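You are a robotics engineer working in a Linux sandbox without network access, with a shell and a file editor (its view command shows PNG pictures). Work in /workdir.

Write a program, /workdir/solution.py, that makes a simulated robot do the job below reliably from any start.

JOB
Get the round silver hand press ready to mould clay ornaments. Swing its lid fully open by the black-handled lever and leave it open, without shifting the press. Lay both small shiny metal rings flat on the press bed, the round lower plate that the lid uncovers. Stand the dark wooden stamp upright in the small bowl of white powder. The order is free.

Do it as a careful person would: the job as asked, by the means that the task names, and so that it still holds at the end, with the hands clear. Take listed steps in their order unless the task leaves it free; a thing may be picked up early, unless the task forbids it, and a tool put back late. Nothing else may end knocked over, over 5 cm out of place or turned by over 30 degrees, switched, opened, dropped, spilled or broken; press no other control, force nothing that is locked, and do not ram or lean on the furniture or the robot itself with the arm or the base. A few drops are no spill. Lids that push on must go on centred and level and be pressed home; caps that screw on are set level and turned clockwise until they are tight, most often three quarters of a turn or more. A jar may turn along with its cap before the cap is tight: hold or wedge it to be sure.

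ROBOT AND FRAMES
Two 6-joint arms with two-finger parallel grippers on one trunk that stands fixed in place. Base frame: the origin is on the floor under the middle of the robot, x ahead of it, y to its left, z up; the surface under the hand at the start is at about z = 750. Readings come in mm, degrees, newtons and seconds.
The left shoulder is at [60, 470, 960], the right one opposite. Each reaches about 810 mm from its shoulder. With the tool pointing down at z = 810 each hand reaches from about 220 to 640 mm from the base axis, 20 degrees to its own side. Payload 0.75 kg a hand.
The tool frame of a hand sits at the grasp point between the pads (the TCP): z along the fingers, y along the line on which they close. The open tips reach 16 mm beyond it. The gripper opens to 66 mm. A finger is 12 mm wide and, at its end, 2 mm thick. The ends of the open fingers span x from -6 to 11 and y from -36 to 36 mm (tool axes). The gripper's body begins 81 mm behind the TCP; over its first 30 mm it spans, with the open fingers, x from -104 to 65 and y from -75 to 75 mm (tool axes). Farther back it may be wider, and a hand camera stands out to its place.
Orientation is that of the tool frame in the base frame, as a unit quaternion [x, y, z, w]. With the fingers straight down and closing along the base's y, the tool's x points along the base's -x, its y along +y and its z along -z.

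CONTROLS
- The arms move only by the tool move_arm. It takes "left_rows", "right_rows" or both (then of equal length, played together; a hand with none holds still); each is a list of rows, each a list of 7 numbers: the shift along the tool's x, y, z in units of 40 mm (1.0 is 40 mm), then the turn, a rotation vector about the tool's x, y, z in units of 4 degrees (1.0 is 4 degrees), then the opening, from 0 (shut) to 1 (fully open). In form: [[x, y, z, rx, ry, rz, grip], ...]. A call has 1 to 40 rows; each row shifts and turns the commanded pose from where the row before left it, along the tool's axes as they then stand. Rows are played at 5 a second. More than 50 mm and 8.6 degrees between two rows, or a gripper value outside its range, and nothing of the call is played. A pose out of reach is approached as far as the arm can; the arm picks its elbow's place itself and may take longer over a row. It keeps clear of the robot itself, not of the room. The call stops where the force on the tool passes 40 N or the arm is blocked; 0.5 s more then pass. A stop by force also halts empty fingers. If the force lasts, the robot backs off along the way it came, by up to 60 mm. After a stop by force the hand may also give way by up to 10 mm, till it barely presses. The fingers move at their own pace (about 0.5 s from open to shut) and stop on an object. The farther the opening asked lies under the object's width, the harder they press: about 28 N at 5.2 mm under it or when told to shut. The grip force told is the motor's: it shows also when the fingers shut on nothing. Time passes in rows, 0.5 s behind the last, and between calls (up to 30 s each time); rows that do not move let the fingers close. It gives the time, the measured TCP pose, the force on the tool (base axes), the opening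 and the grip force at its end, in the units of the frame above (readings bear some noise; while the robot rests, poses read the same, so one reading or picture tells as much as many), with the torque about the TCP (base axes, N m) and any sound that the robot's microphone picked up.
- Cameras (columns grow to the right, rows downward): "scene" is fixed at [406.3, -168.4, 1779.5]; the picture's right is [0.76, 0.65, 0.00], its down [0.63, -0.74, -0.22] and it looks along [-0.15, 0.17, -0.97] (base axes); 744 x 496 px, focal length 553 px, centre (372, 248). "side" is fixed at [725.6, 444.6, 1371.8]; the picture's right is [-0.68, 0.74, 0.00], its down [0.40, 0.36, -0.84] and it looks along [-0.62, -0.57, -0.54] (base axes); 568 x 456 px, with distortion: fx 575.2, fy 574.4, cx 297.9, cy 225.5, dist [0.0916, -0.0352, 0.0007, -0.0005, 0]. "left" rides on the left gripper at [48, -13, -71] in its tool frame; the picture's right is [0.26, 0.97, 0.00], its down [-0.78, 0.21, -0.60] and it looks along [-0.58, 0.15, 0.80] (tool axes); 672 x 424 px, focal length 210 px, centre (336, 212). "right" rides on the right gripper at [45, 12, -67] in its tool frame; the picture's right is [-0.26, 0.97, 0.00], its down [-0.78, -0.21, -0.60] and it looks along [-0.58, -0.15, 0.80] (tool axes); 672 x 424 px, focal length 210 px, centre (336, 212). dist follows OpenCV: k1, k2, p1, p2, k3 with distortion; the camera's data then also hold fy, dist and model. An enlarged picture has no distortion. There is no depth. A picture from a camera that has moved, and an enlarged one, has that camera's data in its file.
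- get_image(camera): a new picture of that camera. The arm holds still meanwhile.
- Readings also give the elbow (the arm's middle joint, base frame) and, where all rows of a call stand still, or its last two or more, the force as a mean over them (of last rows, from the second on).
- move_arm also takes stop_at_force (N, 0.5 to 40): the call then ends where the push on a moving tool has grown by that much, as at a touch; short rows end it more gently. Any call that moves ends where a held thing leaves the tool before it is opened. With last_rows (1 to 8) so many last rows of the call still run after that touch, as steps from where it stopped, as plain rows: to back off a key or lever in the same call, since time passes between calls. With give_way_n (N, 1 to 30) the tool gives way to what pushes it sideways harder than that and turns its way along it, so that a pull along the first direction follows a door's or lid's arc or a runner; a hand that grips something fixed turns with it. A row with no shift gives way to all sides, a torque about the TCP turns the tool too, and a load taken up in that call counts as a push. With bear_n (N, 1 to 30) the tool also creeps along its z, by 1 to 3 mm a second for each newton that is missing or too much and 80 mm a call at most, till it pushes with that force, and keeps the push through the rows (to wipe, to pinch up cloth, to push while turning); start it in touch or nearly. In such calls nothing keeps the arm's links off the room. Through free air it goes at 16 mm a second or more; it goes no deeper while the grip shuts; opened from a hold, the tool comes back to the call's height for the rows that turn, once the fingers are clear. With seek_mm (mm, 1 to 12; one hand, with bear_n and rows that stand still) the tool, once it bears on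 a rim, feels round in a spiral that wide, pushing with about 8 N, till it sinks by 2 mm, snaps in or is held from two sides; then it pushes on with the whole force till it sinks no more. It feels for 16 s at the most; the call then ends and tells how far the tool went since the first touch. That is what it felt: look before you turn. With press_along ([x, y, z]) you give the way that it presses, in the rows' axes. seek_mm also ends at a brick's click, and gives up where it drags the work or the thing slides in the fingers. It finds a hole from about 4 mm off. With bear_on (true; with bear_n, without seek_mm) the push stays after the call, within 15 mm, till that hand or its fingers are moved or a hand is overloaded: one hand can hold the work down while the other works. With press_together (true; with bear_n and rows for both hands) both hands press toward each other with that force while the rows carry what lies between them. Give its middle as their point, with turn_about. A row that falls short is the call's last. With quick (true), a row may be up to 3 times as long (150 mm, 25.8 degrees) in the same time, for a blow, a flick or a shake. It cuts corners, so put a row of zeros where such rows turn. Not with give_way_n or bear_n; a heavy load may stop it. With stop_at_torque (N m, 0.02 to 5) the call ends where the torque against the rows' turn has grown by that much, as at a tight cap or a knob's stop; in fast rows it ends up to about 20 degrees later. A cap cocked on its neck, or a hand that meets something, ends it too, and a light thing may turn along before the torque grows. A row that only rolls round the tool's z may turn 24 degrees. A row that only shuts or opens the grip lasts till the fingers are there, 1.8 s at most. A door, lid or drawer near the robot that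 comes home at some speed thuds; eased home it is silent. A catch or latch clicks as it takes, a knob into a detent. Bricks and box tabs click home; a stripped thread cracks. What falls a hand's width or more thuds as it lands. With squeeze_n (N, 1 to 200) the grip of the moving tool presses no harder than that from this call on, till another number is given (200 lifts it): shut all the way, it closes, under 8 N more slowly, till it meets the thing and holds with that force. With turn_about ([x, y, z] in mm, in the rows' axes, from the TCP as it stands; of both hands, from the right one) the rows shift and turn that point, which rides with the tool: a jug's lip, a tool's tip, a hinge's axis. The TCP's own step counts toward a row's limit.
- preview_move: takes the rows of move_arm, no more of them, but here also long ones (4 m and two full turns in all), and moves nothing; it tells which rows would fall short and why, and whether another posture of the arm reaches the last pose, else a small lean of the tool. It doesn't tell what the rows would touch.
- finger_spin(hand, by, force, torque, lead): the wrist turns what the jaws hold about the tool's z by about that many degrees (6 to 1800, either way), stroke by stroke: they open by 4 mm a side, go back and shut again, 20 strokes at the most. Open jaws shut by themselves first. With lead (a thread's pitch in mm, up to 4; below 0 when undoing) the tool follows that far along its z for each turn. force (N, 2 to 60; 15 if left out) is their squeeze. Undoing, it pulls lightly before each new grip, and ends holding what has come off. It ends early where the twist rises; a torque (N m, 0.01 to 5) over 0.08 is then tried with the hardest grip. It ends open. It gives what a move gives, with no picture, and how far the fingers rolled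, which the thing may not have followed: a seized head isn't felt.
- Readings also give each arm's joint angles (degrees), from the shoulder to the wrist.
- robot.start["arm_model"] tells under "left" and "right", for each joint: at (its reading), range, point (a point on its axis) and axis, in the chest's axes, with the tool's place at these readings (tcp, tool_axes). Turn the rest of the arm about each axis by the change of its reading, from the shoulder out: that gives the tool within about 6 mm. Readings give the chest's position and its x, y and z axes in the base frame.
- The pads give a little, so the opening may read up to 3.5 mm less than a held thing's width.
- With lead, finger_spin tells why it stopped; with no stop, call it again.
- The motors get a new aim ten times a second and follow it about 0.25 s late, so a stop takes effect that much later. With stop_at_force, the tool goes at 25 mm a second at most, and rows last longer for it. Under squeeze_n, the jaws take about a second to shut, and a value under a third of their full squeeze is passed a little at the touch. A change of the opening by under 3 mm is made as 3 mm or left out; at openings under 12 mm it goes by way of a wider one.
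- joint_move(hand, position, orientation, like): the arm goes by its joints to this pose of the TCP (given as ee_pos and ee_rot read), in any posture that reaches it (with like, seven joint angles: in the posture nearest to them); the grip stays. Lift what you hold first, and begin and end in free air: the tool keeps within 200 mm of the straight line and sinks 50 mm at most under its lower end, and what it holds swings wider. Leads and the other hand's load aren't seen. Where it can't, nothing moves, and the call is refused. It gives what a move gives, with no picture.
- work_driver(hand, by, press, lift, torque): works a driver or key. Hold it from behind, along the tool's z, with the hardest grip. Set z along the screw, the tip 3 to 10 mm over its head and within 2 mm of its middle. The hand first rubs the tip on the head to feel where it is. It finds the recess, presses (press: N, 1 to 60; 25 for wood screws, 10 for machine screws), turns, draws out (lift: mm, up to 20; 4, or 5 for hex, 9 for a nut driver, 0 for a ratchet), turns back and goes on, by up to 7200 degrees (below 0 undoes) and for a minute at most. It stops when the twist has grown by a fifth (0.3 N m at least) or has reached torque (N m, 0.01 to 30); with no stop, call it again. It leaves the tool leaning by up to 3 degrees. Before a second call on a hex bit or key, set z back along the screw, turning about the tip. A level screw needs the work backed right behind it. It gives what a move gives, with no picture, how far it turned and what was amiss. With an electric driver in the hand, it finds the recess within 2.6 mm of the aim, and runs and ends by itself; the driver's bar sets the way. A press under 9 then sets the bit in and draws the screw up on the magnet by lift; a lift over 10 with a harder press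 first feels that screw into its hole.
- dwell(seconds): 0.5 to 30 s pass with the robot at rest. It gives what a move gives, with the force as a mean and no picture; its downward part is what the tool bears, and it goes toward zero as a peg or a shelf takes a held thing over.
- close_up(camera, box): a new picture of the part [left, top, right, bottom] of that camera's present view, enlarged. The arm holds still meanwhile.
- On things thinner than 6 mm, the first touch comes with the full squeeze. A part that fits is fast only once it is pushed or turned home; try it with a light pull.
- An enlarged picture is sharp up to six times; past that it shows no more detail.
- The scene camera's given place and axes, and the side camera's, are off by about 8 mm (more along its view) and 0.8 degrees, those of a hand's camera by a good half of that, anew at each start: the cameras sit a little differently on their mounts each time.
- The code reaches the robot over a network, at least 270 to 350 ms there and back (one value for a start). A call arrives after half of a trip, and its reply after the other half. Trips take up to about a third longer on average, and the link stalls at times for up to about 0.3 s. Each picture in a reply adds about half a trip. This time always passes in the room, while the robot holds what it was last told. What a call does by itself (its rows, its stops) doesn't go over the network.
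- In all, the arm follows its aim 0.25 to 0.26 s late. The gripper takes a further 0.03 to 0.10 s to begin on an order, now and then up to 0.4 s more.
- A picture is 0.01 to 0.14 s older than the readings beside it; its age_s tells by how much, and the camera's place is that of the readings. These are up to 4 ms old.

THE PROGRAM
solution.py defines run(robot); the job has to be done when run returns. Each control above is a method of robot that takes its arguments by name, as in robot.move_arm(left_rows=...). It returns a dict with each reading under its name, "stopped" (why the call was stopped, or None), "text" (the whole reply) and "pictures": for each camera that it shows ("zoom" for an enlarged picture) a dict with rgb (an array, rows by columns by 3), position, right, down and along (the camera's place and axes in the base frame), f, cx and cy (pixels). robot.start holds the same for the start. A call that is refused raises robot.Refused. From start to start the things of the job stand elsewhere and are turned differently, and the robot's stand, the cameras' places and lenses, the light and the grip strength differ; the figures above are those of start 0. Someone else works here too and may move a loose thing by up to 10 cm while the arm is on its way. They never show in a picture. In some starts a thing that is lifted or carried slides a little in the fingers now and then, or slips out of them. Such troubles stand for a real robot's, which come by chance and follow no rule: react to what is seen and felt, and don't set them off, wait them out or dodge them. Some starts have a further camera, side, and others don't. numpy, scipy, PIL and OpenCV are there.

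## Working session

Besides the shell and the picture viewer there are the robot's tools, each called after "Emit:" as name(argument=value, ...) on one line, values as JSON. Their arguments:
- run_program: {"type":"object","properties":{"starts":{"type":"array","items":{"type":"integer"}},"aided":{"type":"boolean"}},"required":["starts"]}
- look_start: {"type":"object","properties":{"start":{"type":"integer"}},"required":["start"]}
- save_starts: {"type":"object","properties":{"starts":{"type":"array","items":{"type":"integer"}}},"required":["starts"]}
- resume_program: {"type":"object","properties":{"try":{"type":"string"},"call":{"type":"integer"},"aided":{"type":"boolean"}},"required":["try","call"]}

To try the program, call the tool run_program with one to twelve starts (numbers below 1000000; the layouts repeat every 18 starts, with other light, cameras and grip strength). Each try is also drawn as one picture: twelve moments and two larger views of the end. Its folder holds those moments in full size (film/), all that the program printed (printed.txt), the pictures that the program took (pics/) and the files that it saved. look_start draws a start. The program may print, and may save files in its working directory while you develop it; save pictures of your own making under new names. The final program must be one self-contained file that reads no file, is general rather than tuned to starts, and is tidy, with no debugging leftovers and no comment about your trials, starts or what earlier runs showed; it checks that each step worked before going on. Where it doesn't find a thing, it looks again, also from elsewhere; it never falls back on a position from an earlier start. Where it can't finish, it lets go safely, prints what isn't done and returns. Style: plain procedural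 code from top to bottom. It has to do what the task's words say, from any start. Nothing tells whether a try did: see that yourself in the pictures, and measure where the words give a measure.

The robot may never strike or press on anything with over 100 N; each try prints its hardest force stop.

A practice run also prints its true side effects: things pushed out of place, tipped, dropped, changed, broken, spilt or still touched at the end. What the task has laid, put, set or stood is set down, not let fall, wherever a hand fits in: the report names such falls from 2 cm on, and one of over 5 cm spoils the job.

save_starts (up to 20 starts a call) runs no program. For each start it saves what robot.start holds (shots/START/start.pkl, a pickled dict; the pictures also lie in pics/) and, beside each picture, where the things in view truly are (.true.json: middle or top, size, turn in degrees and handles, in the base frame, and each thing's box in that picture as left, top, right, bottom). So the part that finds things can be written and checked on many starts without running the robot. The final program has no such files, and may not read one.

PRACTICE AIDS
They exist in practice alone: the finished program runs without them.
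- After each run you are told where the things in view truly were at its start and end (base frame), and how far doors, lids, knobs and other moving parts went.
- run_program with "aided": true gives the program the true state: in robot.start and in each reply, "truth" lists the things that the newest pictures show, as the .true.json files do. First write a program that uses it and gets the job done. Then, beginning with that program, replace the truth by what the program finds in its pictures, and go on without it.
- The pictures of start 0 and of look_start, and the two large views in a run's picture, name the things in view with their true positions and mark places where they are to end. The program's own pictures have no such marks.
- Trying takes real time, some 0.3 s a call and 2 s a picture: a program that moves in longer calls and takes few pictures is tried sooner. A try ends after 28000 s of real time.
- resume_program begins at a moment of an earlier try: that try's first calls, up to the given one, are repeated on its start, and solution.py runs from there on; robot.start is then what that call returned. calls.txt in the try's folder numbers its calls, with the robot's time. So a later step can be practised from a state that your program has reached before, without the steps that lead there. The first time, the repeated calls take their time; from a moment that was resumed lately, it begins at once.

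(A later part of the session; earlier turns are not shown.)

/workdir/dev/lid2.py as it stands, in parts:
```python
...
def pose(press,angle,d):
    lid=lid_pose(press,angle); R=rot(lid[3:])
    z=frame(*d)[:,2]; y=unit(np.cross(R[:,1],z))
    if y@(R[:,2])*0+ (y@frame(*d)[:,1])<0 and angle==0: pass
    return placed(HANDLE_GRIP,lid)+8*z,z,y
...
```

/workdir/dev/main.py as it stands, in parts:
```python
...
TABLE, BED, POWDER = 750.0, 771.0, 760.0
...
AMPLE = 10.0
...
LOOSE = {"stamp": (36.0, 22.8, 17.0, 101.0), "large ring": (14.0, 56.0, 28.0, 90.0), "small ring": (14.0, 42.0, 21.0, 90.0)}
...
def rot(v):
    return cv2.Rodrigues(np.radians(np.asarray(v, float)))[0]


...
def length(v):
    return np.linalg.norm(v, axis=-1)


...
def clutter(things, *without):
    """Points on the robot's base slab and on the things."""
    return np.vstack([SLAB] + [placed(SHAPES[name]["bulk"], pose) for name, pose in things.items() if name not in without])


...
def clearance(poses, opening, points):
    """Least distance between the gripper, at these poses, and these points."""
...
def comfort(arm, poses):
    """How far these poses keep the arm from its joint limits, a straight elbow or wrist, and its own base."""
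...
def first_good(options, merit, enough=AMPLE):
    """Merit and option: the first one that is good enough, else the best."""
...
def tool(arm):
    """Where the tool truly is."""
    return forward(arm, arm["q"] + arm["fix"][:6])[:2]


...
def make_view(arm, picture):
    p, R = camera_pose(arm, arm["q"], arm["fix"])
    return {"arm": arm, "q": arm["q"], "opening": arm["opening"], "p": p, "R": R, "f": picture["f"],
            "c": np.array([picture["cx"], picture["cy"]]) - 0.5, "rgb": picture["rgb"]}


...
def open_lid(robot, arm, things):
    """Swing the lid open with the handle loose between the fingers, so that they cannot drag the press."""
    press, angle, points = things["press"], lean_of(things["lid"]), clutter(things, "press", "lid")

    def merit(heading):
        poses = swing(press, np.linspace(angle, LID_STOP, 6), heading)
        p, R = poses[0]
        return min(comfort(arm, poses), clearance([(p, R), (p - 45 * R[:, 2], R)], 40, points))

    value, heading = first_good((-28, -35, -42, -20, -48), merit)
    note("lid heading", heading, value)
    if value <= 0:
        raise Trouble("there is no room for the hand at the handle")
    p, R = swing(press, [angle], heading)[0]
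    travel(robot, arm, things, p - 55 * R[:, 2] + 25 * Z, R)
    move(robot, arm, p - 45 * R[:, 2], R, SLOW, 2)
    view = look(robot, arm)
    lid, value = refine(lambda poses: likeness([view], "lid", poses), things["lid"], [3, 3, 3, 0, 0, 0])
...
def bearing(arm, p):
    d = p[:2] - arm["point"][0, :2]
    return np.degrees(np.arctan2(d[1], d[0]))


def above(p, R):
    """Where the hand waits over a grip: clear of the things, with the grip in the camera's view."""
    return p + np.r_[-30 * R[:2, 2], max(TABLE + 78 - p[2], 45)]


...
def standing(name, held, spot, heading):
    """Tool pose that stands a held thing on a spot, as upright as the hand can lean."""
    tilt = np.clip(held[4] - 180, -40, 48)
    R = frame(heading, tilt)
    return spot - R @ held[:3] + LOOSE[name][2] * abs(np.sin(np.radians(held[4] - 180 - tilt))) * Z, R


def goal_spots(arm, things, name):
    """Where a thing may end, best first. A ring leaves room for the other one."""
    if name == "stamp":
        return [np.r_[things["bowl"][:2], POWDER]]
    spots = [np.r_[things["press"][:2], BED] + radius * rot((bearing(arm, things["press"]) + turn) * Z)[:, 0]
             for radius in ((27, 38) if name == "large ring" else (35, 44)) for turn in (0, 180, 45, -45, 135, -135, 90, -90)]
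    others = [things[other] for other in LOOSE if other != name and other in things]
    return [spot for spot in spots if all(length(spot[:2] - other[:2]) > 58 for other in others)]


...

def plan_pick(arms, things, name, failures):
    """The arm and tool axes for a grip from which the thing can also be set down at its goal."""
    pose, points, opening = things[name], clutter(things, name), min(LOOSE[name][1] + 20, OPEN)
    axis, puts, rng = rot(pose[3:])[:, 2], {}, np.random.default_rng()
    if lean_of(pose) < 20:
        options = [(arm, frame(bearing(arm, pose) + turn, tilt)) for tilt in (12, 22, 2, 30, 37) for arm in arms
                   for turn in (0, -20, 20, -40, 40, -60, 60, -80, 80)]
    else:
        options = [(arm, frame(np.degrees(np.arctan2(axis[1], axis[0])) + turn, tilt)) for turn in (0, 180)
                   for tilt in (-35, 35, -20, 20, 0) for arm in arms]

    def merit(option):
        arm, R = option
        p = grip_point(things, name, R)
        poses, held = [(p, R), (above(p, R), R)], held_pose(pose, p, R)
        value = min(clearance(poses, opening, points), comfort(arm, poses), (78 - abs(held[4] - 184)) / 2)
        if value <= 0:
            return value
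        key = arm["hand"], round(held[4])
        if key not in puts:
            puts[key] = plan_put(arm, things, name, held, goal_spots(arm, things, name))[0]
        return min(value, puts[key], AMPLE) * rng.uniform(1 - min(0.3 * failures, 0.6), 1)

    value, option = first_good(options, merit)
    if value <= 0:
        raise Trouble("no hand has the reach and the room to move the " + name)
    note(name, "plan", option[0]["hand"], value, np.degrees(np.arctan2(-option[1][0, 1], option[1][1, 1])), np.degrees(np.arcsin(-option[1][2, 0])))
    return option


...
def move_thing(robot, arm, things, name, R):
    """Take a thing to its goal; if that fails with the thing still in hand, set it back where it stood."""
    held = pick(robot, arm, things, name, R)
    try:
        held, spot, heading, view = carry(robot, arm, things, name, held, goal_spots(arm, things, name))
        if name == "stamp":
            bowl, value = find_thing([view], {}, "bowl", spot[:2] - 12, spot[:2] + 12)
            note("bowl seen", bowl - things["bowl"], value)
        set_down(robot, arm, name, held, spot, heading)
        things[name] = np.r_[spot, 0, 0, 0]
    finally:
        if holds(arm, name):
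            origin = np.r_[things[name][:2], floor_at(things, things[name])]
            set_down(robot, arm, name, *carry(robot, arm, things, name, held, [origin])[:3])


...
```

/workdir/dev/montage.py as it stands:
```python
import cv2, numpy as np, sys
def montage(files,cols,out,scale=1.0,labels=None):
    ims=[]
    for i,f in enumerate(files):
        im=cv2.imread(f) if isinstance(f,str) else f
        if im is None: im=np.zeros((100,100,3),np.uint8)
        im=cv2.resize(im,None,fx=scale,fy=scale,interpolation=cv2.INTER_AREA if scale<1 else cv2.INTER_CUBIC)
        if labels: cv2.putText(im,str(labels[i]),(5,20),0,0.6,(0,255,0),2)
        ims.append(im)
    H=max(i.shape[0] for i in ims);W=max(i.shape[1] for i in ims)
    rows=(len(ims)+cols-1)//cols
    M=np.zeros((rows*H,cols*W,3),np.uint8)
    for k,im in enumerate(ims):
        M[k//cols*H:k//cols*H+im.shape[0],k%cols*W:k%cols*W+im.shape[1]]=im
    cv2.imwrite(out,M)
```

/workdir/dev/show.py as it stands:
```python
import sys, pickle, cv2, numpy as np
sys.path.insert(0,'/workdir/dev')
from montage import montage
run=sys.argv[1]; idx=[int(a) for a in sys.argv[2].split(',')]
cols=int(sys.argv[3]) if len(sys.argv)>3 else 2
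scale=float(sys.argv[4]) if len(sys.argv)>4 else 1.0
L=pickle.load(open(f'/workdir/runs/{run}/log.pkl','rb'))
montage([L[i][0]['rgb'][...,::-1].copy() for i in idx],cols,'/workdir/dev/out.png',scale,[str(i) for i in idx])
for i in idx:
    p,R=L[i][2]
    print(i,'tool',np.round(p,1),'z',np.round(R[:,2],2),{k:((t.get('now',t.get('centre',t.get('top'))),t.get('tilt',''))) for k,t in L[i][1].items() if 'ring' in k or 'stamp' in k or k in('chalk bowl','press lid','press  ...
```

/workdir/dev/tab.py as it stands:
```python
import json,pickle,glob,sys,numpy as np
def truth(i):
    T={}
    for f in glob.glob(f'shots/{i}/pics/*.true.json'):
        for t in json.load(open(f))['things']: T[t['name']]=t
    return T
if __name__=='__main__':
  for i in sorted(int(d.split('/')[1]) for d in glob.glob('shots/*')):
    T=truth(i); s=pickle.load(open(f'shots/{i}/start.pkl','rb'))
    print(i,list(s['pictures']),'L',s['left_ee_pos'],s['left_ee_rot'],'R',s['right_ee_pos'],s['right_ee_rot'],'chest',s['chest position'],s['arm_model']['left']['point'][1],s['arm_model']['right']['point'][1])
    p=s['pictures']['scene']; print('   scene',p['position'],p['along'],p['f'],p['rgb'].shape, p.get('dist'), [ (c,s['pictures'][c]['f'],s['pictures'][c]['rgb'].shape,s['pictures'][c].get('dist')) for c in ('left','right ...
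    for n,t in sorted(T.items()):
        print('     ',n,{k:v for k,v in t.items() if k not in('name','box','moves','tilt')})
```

```bash
cd /workdir/dev && python - <<'E'
s=open('main.py').read()
a=s.index('def goal_spots'); b=s.index('def plan_pick')
s=s[:a]+'''def goal_spots(things, name):
    """Where a thing may end, each spot with the most that it is worth. The first ring is best at the back."""
    if name == "stamp":
        return [(np.r_[things["bowl"][:2], POWDER], AMPLE)]
    taken = [things[other] for other in LOOSE if other != name and other in things and things[other][2] > BED - 5]
    spots = [(np.r_[things["press"][:2], BED] + radius * rot(turn * Z)[:, 0], AMPLE if taken or abs(turn) < 60 else 7)
             for radius in ((27, 38) if name == "large ring" else (35, 44)) for turn in (0, 180, -45, 45, 135, -135, -90, 90)]
    return [(spot, worth) for spot, worth in spots if all(length(spot[:2] - pose[:2]) > 58 for pose in taken)]


def plan_put(arm, things, name, held, spots):
    """Merit, and the spot and heading, for setting a held thing down."""
    points = clutter(things, name, "press")

    def merit(option):
        p, R = standing(name, held, *option[:2])
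        poses = [(p, R), (above(p, R), R)]
        room = clearance(poses, LOOSE[name][1] + 12, points)
        return min(room, comfort(arm, poses), option[2]) if room > 0 else -99

    value, option = first_good([(spot, bearing(arm, spot) + turn, worth) for spot, worth in spots
                                for turn in (0, -25, 25, -50, 50, -75, 75)], merit)
    return value, option[:2]


'''+s[b:]
s=s.replace('goal_spots(arm, things, name)','goal_spots(things, name)').replace('held, [origin])','held, [(origin, AMPLE)])').replace('(-28, -35, -42, -20, -48)','(-28, -35, -43, -20)')
open('main.py','w').write(s)
E
python dry.py $(seq 0 17) | sed 's/; survey.*dq [0-9]*//' | grep -v "stamp  "
```

```text
0
  lid         heading -28 17 || e 71 j2 54 dq 19 c 12 z 0 rows 192 cpu 0.1 
  large ring  plan left 10 -130 12 |  put [437.  40. 771.] -49 10 || e 62 j2 52 dq 8 c 13 z 807 rows 204 cpu 0.6 
  small ring  plan left 10 -102 12 |  put [375.  40. 771.] -29 10 || e 80 j2 41 dq 8 c 12 z 808 rows 199 cpu 0.2 
1
  lid         heading -28 13 || e 87 j2 46 dq 19 c 12 z 0 rows 193 cpu 0.1 
  large ring  plan left 10 -144 12 |  put [437.  90. 771.] -45 10 || e 81 j2 41 dq 8 c 13 z 808 rows 213 cpu 0.9 
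  small ring  plan right 10 151 22 |  put [379.  59. 771.] 59 10 || e 65 j2 50 dq 18 c 12 z 808 rows 143 cpu 0.4 
2
  lid         heading -28 13 || e 87 j2 46 dq 19 c 12 z 0 rows 193 cpu 0.1 
  large ring  plan left 10 -129 12 |  put [437.  90. 771.] -45 10 || e 74 j2 46 dq 8 c 11 z 808 rows 205 cpu 0.8 
  small ring  plan left 10 -146 12 |  put [375.  90. 771.] -25 10 || e 92 j2 36 dq 8 c 13 z 808 rows 207 cpu 0.3 
3
  lid         heading -43 6 || e 50 j2 64 dq 18 c 13 z 0 rows 192 cpu 0.1 
  large ring  plan right 10 13 22 |  put [487. -10. 771.] 47 10 || e 60 j2 53 dq 10 c 42 z 808 rows 125 cpu 0.5 
  small ring  plan right 10 63 12 |  put [425. -10. 771.] 27 10 || e 61 j2 51 dq 8 c 16 z 807 rows 114 cpu 0.1 
4
  lid         heading -28 17 || e 71 j2 54 dq 19 c 12 z 0 rows 192 cpu 0.1 
  large ring  plan right 10 123 22 |  put [437.  40. 771.] 54 10 || e 57 j2 54 dq 24 c 15 z 808 rows 132 cpu 0.6 
  small ring  plan right 10 68 12 |  put [375.  40. 771.] 33 10 || e 55 j2 54 dq 12 c 12 z 807 rows 113 cpu 0.1 
5
  lid         heading -35 11 || e 57 j2 61 dq 18 c 12 z 0 rows 192 cpu 0.1 
  large ring  plan right 10 82 12 |  put [437. -10. 771.] 51 10 || e 59 j2 52 dq 17 c 14 z 808 rows 122 cpu 0.1 
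  small ring  plan left 8 -25 2 |  put [379.  21. 771.] -55 10 || e 58 j2 50 dq 9 c 9 z 807 rows 209 cpu 0.7 
6
  lid         heading -28 13 || e 63 j2 58 dq 20 c 12 z 0 rows 192 cpu 0.1 
  large ring  plan right 10 7 30 |  put [487.  40. 771.] 50 10 || e 55 j2 56 dq 11 c 40 z 808 rows 133 cpu 1.8 
  small ring  plan left 10 -61 12 |  put [425.  40. 771.] -25 10 || e 69 j2 46 dq 8 c 17 z 808 rows 180 cpu 0.3 
7
  lid         heading -35 11 || e 57 j2 61 dq 18 c 12 z 0 rows 192 cpu 0.1 
  large ring  plan right 10 139 22 |  put [437. -10. 771.] 51 10 || e 74 j2 46 dq 24 c 12 z 811 rows 140 cpu 0.3 
  small ring  plan right 10 61 12 |  put [375. -10. 771.] 31 10 || e 73 j2 45 dq 11 c 14 z 808 rows 112 cpu 0.1 
8
  lid         heading -28 13 || e 87 j2 46 dq 19 c 12 z 0 rows 193 cpu 0.1 
  large ring  plan left 10 -68 12 |  put [437.  90. 771.] -45 10 || e 68 j2 50 dq 8 c 24 z 808 rows 201 cpu 0.8 
  small ring  plan left 10 -99 12 |  put [375.  90. 771.] -25 10 || e 92 j2 35 dq 8 c 12 z 808 rows 189 cpu 0.2 
9
  lid         heading -35 11 || e 57 j2 61 dq 18 c 12 z 0 rows 192 cpu 0.1 
  large ring  plan right 10 139 30 |  put [437. -10. 771.] 51 10 || e 83 j2 43 dq 30 c 12 z 811 rows 139 cpu 0.7 
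  small ring  plan right 10 61 12 |  put [375. -10. 771.] 31 10 || e 73 j2 45 dq 11 c 14 z 807 rows 114 cpu 0.1 
10
  lid         heading -28 10 || e 79 j2 50 dq 23 c 12 z 0 rows 193 cpu 0.1 
  large ring  plan left 10 -68 30 |  put [487.  90. 771.] -42 10 || e 56 j2 58 dq 7 c 15 z 808 rows 215 cpu 2.6 
  small ring  plan left 10 -63 12 |  put [425.  90. 771.] -21 10 || e 82 j2 40 dq 7 c 18 z 808 rows 183 cpu 0.3 
11
  lid         heading -28 17 || e 71 j2 54 dq 19 c 12 z 0 rows 192 cpu 0.1 
  large ring  plan left 10 -69 12 |  put [437.  40. 771.] -49 10 || e 56 j2 56 dq 8 c 23 z 808 rows 199 cpu 0.6 
  small ring  plan right 10 150 22 |  put [375.  40. 771.] 33 10 || e 69 j2 48 dq 20 c 14 z 808 rows 146 cpu 0.2 
12
  lid         heading -28 13 || e 63 j2 58 dq 20 c 12 z 0 rows 192 cpu 0.1 
  large ring  plan left 10 -65 12 |  put [479.  59. 771.] -44 10 || e 62 j2 50 dq 7 c 14 z 808 rows 197 cpu 0.8 
  small ring  plan left 10 -57 12 |  put [416.  40. 771.] -0 10 || e 66 j2 48 dq 9 c 15 z 808 rows 182 cpu 0.3 
13
  lid         heading -35 11 || e 57 j2 61 dq 18 c 12 z 0 rows 192 cpu 0.1 
  large ring  plan right 10 95 12 |  put [437. -10. 771.] 51 10 || e 59 j2 52 dq 20 c 14 z 808 rows 131 cpu 0.1 
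  small ring  plan right 10 150 12 |  put [375. -10. 771.] 31 10 || e 57 j2 53 dq 16 c 12 z 811 rows 148 cpu 0.2 
14
  lid         heading -28 10 || e 79 j2 50 dq 23 c 12 z 0 rows 193 cpu 0.1 
  large ring  plan left 10 -64 12 |  put [487.  90. 771.] -42 10 || e 68 j2 47 dq 8 c 25 z 808 rows 201 cpu 0.8 
  small ring  plan left 10 -55 12 |  put [425.  90. 771.] -21 10 || e 82 j2 40 dq 7 c 18 z 808 rows 176 cpu 0.3 
15
  lid         heading -28 17 || e 71 j2 54 dq 19 c 12 z 0 rows 192 cpu 0.1 
  large ring  plan left 10 -68 12 |  put [437.  40. 771.] -49 10 || e 61 j2 53 dq 8 c 25 z 807 rows 197 cpu 0.6 
  small ring  plan right 10 127 12 |  put [375.  40. 771.] 33 10 || e 55 j2 54 dq 16 c 12 z 808 rows 140 cpu 0.2 
16
  lid         heading -35 11 || e 57 j2 61 dq 18 c 12 z 0 rows 192 cpu 0.1 
  large ring  plan right 10 83 12 |  put [437. -10. 771.] 51 10 || e 59 j2 52 dq 15 c 12 z 808 rows 123 cpu 0.1 
  small ring  plan right 10 150 12 |  put [375. -10. 771.] 31 10 || e 69 j2 48 dq 16 c 14 z 808 rows 146 cpu 0.2 
17
  lid         heading -43 6 || e 50 j2 64 dq 18 c 13 z 0 rows 192 cpu 0.1 
  large ring  plan right 10 -2 22 |  put [487. -10. 771.] 47 10 || e 60 j2 53 dq 9 c 12 z 819 rows 138 cpu 0.5 
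  small ring  plan left 10 -36 12 |  put [416. -10. 771.] -28 10 || e 54 j2 54 dq 9 c 19 z 808 rows 208 cpu 0.3 
```

```bash
cd /workdir && cat > dev/hook.py <<'E'


import pickle, traceback, time
np.set_printoptions(precision=1, suppress=True, linewidth=200)
LOG, _look, _run, NOTES, _take, _find_all, FOUND, LAST = [], look, run, [], take_readings, find_all, [], {}
_print = print


def note(*a):
    NOTES.append(" ".join(("%.2f" % x) if isinstance(x, float) else str(x) for x in a))


def print(*a):
    note("PRINT", *a); _print(*[str(x)[:110] for x in a])


def take_readings(arm, reply):
    _take(arm, reply)
    f = length(np.array(reply[arm["hand"] + "_ft_force"]))
    if f > 24 or reply.get("stopped") or "heard" in reply.get("text", ""):
        note("  !!", reply["time"], arm["hand"], "force", np.array(reply[arm["hand"] + "_ft_force"]), "q", arm["q"], reply.get("stopped"), [l for l in reply.get("text", "").split("\n") if "heard" in l])


def look(robot, arm):
    r = robot.get_image(camera=arm["hand"])
    v = make_view(arm, r["pictures"][arm["hand"]])
    T = {t["name"]: t for t in r.get("truth", [])}
    LOG.append((v, T, tool(arm)))
    v["index"] = len(LOG) - 1
    news = []
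    for k, t in T.items():
        if k in ("press lid", "press bed", "small ring form", "middle ring form", "flower clay stamp", "chalk powder bowl"):
            s = t["now"] if k == "press lid" else (t["top"], t["yaw"]) if k == "press bed" else (t["centre"], t["tilt"])
            if LAST.get(k) != s:
                news.append("%s %s" % (k, s)); LAST[k] = s
    if news:
        note("  pic", len(LOG) - 1, arm["hand"], "; ".join(news))
    return v


def find_all(views):
    t = time.process_time()
    found = _find_all(views)
    FOUND.append([v.get("index") for v in views])
    note("  survey", FOUND[-1], "cpu %.1f" % (time.process_time() - t))
    return found


def run(robot):
    try:
        _run(robot)
    except Exception:
        note(traceback.format_exc()); _print(traceback.format_exc()[-400:])
    for v, _, _ in LOG:
        v.pop("maps", None)
    pickle.dump(LOG, open("log.pkl", "wb")); pickle.dump(FOUND, open("found.pkl", "wb"))
    open("notes.txt", "w").write("\n".join(NOTES) + "\n")
E
cat dev/main.py dev/hook.py > solution.py
```

```text
(no output)
```

Emit:
run_program(starts=[0,3,10], aided=true)

```text
start 0: the program ran to its end; ended at 806 s after 436 calls; force stops 0; side effects: none; picture: runs/009_start0/film.png
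truly, at the start (base frame, mm): press lid middle [410.0, 28.0, 786.0], turned to -0.0 degrees (shut 0.0, open 105.0); small ring form middle [256.0, 101.0, 762.0], turned -167.0 degrees; press bed top [410.0, 40.0, 771.0], turned 0.0 degrees; middle ring form middle [254.0, -59.0, 762.0], turned -120.0 degrees; flower clay stamp middle [233.0, -192.0, 773.0], turned 11.0 degrees; chalk bowl top [317.0, -297.0, 754.0], turned 106.0 degrees; hand press middle [410.0, 12.0, 771.0], turned 0.0 degrees; chalk powder bowl middle [317.0, -297.0, 768.0], turned 106.0 degrees
truly, at the end (base frame, mm): press lid middle [410.0, 165.0, 887.0], turned to 105.0 degrees (shut 0.0, open 105.0); small ring form middle [444.0, 37.0, 783.0], turned -113.0 degrees; press bed top [411.0, 40.0, 771.0], turned 0.0 degrees; middle ring form middle [503.0, 49.0, 775.0], turned -98.0 degrees; flower clay stamp middle [317.0, -292.0, 784.0], turned 48.0 degrees; chalk bowl top [317.0, -297.0, 754.0], turned 106.0 degrees; chalk powder bowl middle [317.0, -297.0, 768.0], turned 106.0 degrees; wheel head middle [630.0, -475.0, 815.0], turned to 0.0 degrees (shut 0.0, open 360.0); banding wheel middle [630.0, -475.0, 773.0], turned -90.0 degrees
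truly, parts that move: press lid turns from 0 (shut) to 105 (open) degrees: -0 at the start, -0 to 105 on the way, 105 at the end; wheel head turns from 0 (shut) to 360 (open) degrees: 0 at the start, 0 to 0 on the way, 0 at the end; right table drawer slides from 0 (shut) to 320 (open) mm: 0 at the start, 0 to 0 on the way, 0 at the end; left table drawer slides from 0 (shut) to 320 (open) mm: 0 at the start, 0 to 0 on the way, 0 at the end; socket switch turns from -8 (shut) to 8 (open) degrees: 8 at the start, 8 to 8 on the way, 8 at the end
large ring: no hand has the reach and the room to move the large ring
small ring: no hand has the reach and the room to move the small ring
large ring: right hand would fall short: row 5, 6, 7, 8 (row 5: the arm would meet the robot's body; short by 
small ring: no hand has the reach and the room to move the small ring
large ring: the large ring is no longer where it was
small ring: no hand has the reach and the room to move the small ring
large ring: no hand has the reach and the room to move the large ring
small ring: no hand has the reach and the room to move the small ring
Not done: large ring, small ring

start 3: the program did not end by itself; ended at 650 s after 395 calls; force stops 8, the hardest at 40 N; side effects: none; picture: runs/009_start3/film.png
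truly, at the start (base frame, mm): press lid middle [460.0, -22.0, 786.0], turned to -0.0 degrees (shut 0.0, open 105.0); small ring form middle [305.0, 2.0, 762.0], turned -110.0 degrees; press bed top [460.0, -10.0, 771.0], turned 0.0 degrees; middle ring form middle [318.0, -125.0, 762.0], turned -6.0 degrees; flower clay stamp middle [289.0, -231.0, 773.0], turned 66.0 degrees; chalk bowl top [395.0, -379.0, 754.0], turned 74.0 degrees; chalk powder bowl middle [395.0, -379.0, 768.0], turned 74.0 degrees; hand press middle [460.0, -38.0, 771.0], turned 0.0 degrees
truly, at the end (base frame, mm): press lid middle [468.0, -26.0, 786.0], turned to -0.0 degrees (shut 0.0, open 105.0); small ring form middle [305.0, 2.0, 762.0], turned -110.0 degrees; press bed top [467.0, -14.0, 771.0], turned 6.0 degrees; middle ring form middle [318.0, -125.0, 762.0], turned -6.0 degrees; flower clay stamp middle [395.0, -378.0, 786.0], turned 36.0 degrees; chalk bowl top [395.0, -379.0, 754.0], turned 74.0 degrees; hand press middle [470.0, -42.0, 771.0], turned 6.0 degrees; chalk powder bowl middle [395.0, -379.0, 768.0], turned 74.0 degrees
truly, parts that move: press lid turns from 0 (shut) to 105 (open) degrees: -0 at the start, -0 to 0.3 on the way, -0 at the end; wheel head turns from 0 (shut) to 360 (open) degrees: 0 at the start, 0 to 0 on the way, 0 at the end; right table drawer slides from 0 (shut) to 320 (open) mm: 0 at the start, 0 to 0 on the way, 0 at the end; left table drawer slides from 0 (shut) to 320 (open) mm: 0 at the start, 0 to 0 on the way, 0 at the end; socket switch turns from -8 (shut) to 8 (open) degrees: 8 at the start, 8 to 8 on the way, 8 at the end
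lid: stopped in row 5 (left hand): the force on the tool passed its limit at 40 N (the readings are from after
lid: stopped in row 5 (left hand): the force on the tool passed its limit at 40 N (the readings are from after
lid: there is no room for the hand at the handle
lid: there is no room for the hand at the handle
lid: there is no room for the hand at the handle
lid: there is no room for the hand at the handle
lid: there is no room for the hand at the handle
lid: there is no room for the hand at the handle
lid: there is no room for the hand at the handle
lid: there is no room for the hand at the handle
lid: there is no room for the hand at the handle

start 10: the program ran to its end; ended at 828 s after 459 calls; force stops 0; side effects: none; picture: runs/009_start10/film.png
truly, at the start (base frame, mm): press lid middle [460.0, 78.0, 786.0], turned to -0.0 degrees (shut 0.0, open 105.0); small ring form middle [281.0, 44.0, 762.0], turned -138.0 degrees; press bed top [460.0, 90.0, 771.0], turned 0.0 degrees; middle ring form middle [309.0, -145.0, 762.0], turned -86.0 degrees; flower clay stamp middle [280.0, -55.0, 773.0], turned 152.0 degrees; chalk bowl top [435.0, -333.0, 754.0], turned -43.0 degrees; hand press middle [460.0, 62.0, 771.0], turned 0.0 degrees; chalk powder bowl middle [435.0, -333.0, 768.0], turned -43.0 degrees
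truly, at the end (base frame, mm): press lid middle [459.0, 214.0, 887.0], turned to 105.0 degrees (shut 0.0, open 105.0); small ring form middle [494.0, 86.0, 783.0], turned -116.0 degrees; press bed top [461.0, 89.0, 771.0], turned 1.0 degrees; middle ring form middle [431.0, 92.0, 783.0], turned -37.0 degrees; flower clay stamp middle [436.0, -327.0, 784.0], turned 109.0 degrees; chalk bowl top [435.0, -333.0, 754.0], turned -43.0 degrees; chalk powder bowl middle [435.0, -333.0, 768.0], turned -43.0 degrees; wheel head middle [680.0, -425.0, 815.0], turned to 0.0 degrees (shut 0.0, open 360.0); hand press middle [461.0, 61.0, 771.0], turned 1.0 degrees
truly, parts that move: press lid turns from 0 (shut) to 105 (open) degrees: -0 at the start, -0 to 105 on the way, 105 at the end; wheel head turns from 0 (shut) to 360 (open) degrees: 0 at the start, 0 to 0 on the way, 0 at the end; right table drawer slides from 0 (shut) to 320 (open) mm: 0 at the start, 0 to 0 on the way, 0 at the end; left table drawer slides from 0 (shut) to 320 (open) mm: 0 at the start, 0 to 0 on the way, 0 at the end; socket switch turns from -8 (shut) to 8 (open) degrees: 8 at the start, 8 to 8 on the way, 8 at the end
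large ring: the large ring is no longer where it was
small ring: no hand has the reach and the room to move the small ring
large ring: no hand has the reach and the room to move the large ring
small ring: no hand has the reach and the room to move the small ring
large ring: no hand has the reach and the room to move the large ring
small ring: the fingers did not close on the small ring
large ring: no hand has the reach and the room to move the large ring
small ring: the fingers did not close on the small ring
Not done: large ring, small ring
```

```bash
cd /workdir && head -120 runs/009_start0/notes.txt | cut -c1-200; ls runs/009_start3; tail -5 runs/009_start3/printed.txt | cut -c1-400
```

```text
  pic 0 left press lid -0.0; small ring form ([256.0, 101.0, 762.0], 0); press bed ([410.0, 40.0, 771.0], 0.0); middle ring form ([254.0, -59.0, 762.0], 0); flower clay stamp ([233.0, -192.0, 773.0], 
matches 643 [-1.   0.3 -0.2  2.1 -2.4 -5.5 -7.1  3.4  6.2  0.2  0.2 -0.4] [ -1.5  -0.2   0.1   3.4  -1.8   3.5  10.9   1.6 -11.3   0.3   0.    0.3]
   press [420.   38.9 750.    0.    0.   -0.2] 0.76
   bowl [ 325.8 -293.5  750.     0.     0.     0. ] 0.87
   stamp [ 241.9 -191.7  750.     0.     0.     0. ] 0.60
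   large ring [262.6 -57.3 750.    0.    0.    0. ] 0.81
   small ring [265.   99.8 750.    0.    0.    0. ] 0.77
  survey [None, 6, 7, 8, 9, 10, 11, 12, 13] cpu 8.4
STEP lid
lid heading -28 17.46
lid seen [-4.2  3.5  3.8  0.   0.   0. ] 0.26
at handle [ 0.5 -0.8  0.9]
  !! 104.50 left force [  7.7 -22.9 -13.2] q [ 66.5  46.3  74.9 -77.3  35.2  39.3] None []
swing 15.00 [-2.5  0.4 -4.8] 25.50
  pic 16 left press lid 12.7
swing 45.00 [-2.8 -2.8  1.3] 25.70
  pic 17 left press lid 43.3; press bed ([411.0, 40.0, 771.0], 0.0)
swing 85.00 [0.2 1.5 4. ] 25.20
  pic 18 left press lid 84.9
swing 103.00 [0.6 1.8 0.5] 25.20
  pic 19 left press lid 104.9
  pic 20 left press lid 105.0
   press [420.2  36.8 750.  104.9   0.   -1. ] 0.55
   bowl [ 324.5 -294.2  750.     0.     0.     0. ] 0.88
   stamp [ 242.  -191.2  750.     0.     0.     0. ] 0.58
   large ring [262.8 -57.8 750.    0.    0.    0. ] 0.79
   small ring [266.   99.6 750.    0.    0.    0. ] 0.73
  survey [21, 22, 23, 24, 25, 26] cpu 5.6
STEP stamp
stamp plan right 10.00 -3.16 12.00
stamp seen [ 1.1 -0.6  0.   0.   0.   0. ] 0.61
stamp miss [ 0.3 -0.4  1. ]
stamp opening 17.70
stamp put [ 324.5 -294.2  760. ] 33.60 10.00
  pic 28 right flower clay stamp ([314.0, -294.0, 809.0], 1)
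stamp held [  8.    0.   35.8   0.  192.2   0. ] [-1.6 -1.2  1.5  0.  -2.   0. ] 0.72 17.70
bowl seen [-1.1 -1.1  0.   0.   0.   0. ] 0.63
stamp down [-1.4  0.9  0. ]
  pic 29 right flower clay stamp ([313.0, -294.0, 784.0], 2)
  pic 30 right flower clay stamp ([314.0, -294.0, 786.0], 3)
  pic 31 right flower clay stamp ([314.0, -294.0, 786.0], 4)
  pic 32 right flower clay stamp ([314.0, -294.0, 785.0], 4)
   press [420.   37.4 750.  104.7   0.   -1.3] 0.55
   bowl [ 324.  -293.8  750.     0.     0.     0. ] 0.69
   stamp [ 321.6 -293.8  760.     0.     0.     0. ] 0.62
   large ring [263.8 -57.8 750.    0.    0.    0. ] 0.82
   small ring [265.8 100.9 750.    0.    0.    0. ] 0.73
  survey [30, 31, 32, 33, 34, 35] cpu 5.6
STEP large ring
large ring plan left 10.00 -88.87 12.00
large ring seen [ 1.7 -0.8  0.   0.   0.   0. ] 0.85
large ring miss [ 0.  -2.2  1.6]
large ring opening 55.10
large ring put [447.   37.4 771. ] -48.18 10.00
  pic 37 left middle ring form ([436.0, 36.0, 797.0], 1)
large ring held [  7.    0.   21.3   0.  192.2   0. ] [ 1.6 -0.5 -2.8  0.   4.6  0. ] 0.89 55.10
  !! 268.90 left force [ 15.5 -18.6  -5.9] q [49.1 45.5 71.  -2.2 49.2  5.5] None []
large ring down [ 1.3 -0.7  1.6]
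  pic 38 left middle ring form ([440.0, 34.0, 783.0], 0)
  pic 41 right flower clay stamp ([314.0, -294.0, 785.0], 5)
   press [419.7  36.7 750.  104.6   0.   -1.1] 0.54
   bowl [ 324.6 -294.3  750.     0.     0.     0. ] 0.68
   stamp [ 322.9 -294.7  760.     0.     0.     0. ] 0.60
   large ring [ 189.1 -413.3  772.6   -1.7   89.9    0. ] 0.77
   small ring [265.5  99.4 750.    0.    0.    0. ] 0.73
  survey [39, 40, 41, 42, 43, 44] cpu 9.4
STEP small ring
small ring plan left 10.00 -100.98 12.00
small ring seen [0.8 2.1 0.  0.  0.  0. ] 0.85
small ring miss [-1.6 -1.5  0.6]
small ring opening 40.80
small ring put [454.7  36.7 771. ] -47.67 10.00
  pic 46 left small ring form ([445.0, 37.0, 798.0], 0); middle ring form ([503.0, 49.0, 775.0], 31)
small ring held [  5.5   0.   20.7   0.  192.4   0. ] [-1.7 -0.1 -0.7  0.   0.7  0. ] 0.88 40.80
  !! 362.20 left force [ 17.3 -19.5  -6. ] q [48.7 48.1 65.2 -2.2 56.1  5.7] None []
  !! 365.60 left force [ 17.4 -18.8  -6.5] q [48.7 49.1 65.4 -2.2 54.7  5.8] None []
small ring down [-0.1  0.7 -0.3]
  pic 47 left small ring form ([444.0, 37.0, 783.0], 1)
  !! 371.50 left force [ 16.1 -18.5  -5.6] q [48.7 43.7 66.8 -2.2 58.7  5.9] None []
  pic 48 right small ring form ([444.0, 37.0, 783.0], 0)
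  pic 50 right flower clay stamp ([314.0, -293.0, 785.0], 6)
   press [419.3  37.5 750.  104.    0.   -0.7] 0.53
   bowl [ 323.1 -293.8  750.     0.     0.     0. ] 0.69
   stamp [ 322.7 -293.7  760.     0.     0.     0. ] 0.61
   large ring [ 189.5 -420.6  759.9   -1.8   90.2    0. ] 0.77
   small ring [ 240.7 -403.8  758.6    7.1  -87.9    0. ] 0.77
  survey [48, 49, 50, 51, 52, 53] cpu 13.9
STEP large ring
PRINT large ring: no hand has the reach and the room to move the large ring
  pic 55 right flower clay stamp ([315.0, -293.0, 785.0], 6)
  pic 56 right flower clay stamp ([315.0, -293.0, 785.0], 7)
   press [419.8  37.  750.  104.7   0.   -1. ] 0.53
   bowl [ 324.  -294.5  750.     0.     0.     0. ] 0.69
   stamp [ 322.7 -292.8  760.     0.     0.     0. ] 0.60
   large ring [ 189.4 -411.6  767.2   -1.    89.9    0. ] 0.78
   small ring [ 239.6 -410.5  753.     2.7  -89.9    0. ] 0.77
  survey [54, 55, 56, 57, 58, 59] cpu 14.1
STEP small ring
PRINT small ring: no hand has the reach and the room to move the small ring
   press [419.1  37.1 750.  104.1   0.   -1. ] 0.52
   bowl [ 323.9 -293.5  750.     0.     0.     0. ] 0.69
   stamp [ 323.8 -293.4  760.     0.     0.     0. ] 0.58
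   large ring [ 189.9 -419.8  758.5   -1.4   89.6    0. ] 0.78
   small ring [ 240.5 -405.8  743.6    4.   -89.1    0. ] 0.79
  survey [60, 61, 62, 63, 64, 65] cpu 12.9
STEP large ring
large ring plan right 5.70 0.92 -20.00
  pic 66 right flower clay stamp ([315.0, -293.0, 785.0], 8)
large ring seen [-7.2 -9.8  0.   0.   0.   0. ] 0.76
PRINT large ring: right hand would fall short: row 5, 6, 7, 8 (row 5: the arm would meet the robot's body; short by 5.0 mm and 0.0 degrees; no clear posture reaches the last pose from here; it does wi
  pic 67 right flower clay stamp ([316.0, -293.0, 785.0], 8)
  pic 69 right flower clay stamp ([316.0, -292.0, 784.0], 8)
   press [419.9  37.2 750.  104.8   0.   -1.2] 0.51
   bowl [ 322.9 -294.5  750.     0.     0.     0. ] 0.68
   stamp [ 323.5 -293.4  760.     0.     0.     0. ] 0.58
   large ring [ 189.1 -412.9  766.2   -2.8   90.4    0. ] 0.75
   small ring [ 189.1 -404.   764.9   -2.8   90.3    0. ] 0.76
  survey [67, 68, 69, 70, 71, 72] cpu 28.7
STEP small ring
PRINT small ring: no hand has the reach and the room to move the small ring
calls.txt
film
film.png
pics
printed.txt
solution.py
lid: there is no room for the hand at the handle
lid: there is no room for the hand at the handle
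lid: there is no room for the hand at the handle
lid: there is no room for the hand at the handle
lid: there is no room for the hand at the handle
```

```bash
cd /workdir && tail -4 runs/009_start3/calls.txt; ls runs/009_start3/pics | wc -l; free -g | head -2; grep -o "flower clay stamp ([^)]*)" runs/009_start0/notes.txt | tail -12 | tr '\n' ' '; echo; grep -o "flower clay stamp ([^)]*)" runs/009_start10/notes.txt | tr '\n' ' ' | sed 's/flower clay stamp//g'; python dev/show.py 009_start0 14,15,28,29,42,44 >/dev/null
```

```text
392 645.6 s get_image
393 646.1 s preview_move
394 649.5 s move_arm
395 649.8 s get_image
198
               total        used        free      shared  buff/cache   available
Mem:               3           0           3           0           0           3
flower clay stamp ([314.0, -294.0, 786.0], 3) flower clay stamp ([314.0, -294.0, 786.0], 4) flower clay stamp ([314.0, -294.0, 785.0], 4) flower clay stamp ([314.0, -294.0, 785.0], 5) flower clay stamp ([314.0, -293.0, 785.0], 6) flower clay stamp ([315.0, -293.0, 785.0], 6) flower clay stamp ([315.0, -293.0, 785.0], 7) flower clay stamp ([315.0, -293.0, 785.0], 8) flower clay stamp ([316.0, -293.0, 785.0], 8) flower clay stamp ([316.0, -292.0, 784.0], 8) flower clay stamp ([316.0, -292.0, 784.0], 9) flower clay stamp ([317.0, -292.0, 784.0], 9) 
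 ([280.0, -55.0, 773.0], 0)  ([435.0, -325.0, 809.0], 5)  ([434.0, -327.0, 786.0], 1)  ([433.0, -327.0, 786.0], 1)  ([433.0, -327.0, 786.0], 2)  ([433.0, -327.0, 785.0], 2)  ([434.0, -327.0, 785.0], 2)  ([434.0, -327.0, 785.0], 3)  ([435.0, -327.0, 785.0], 4)  ([435.0, -327.0, 785.0], 5)  ([435.0, -327.0, 784.0], 5)  ([435.0, -327.0, 784.0], 6)  ([436.0, -327.0, 784.0], 6) 
```

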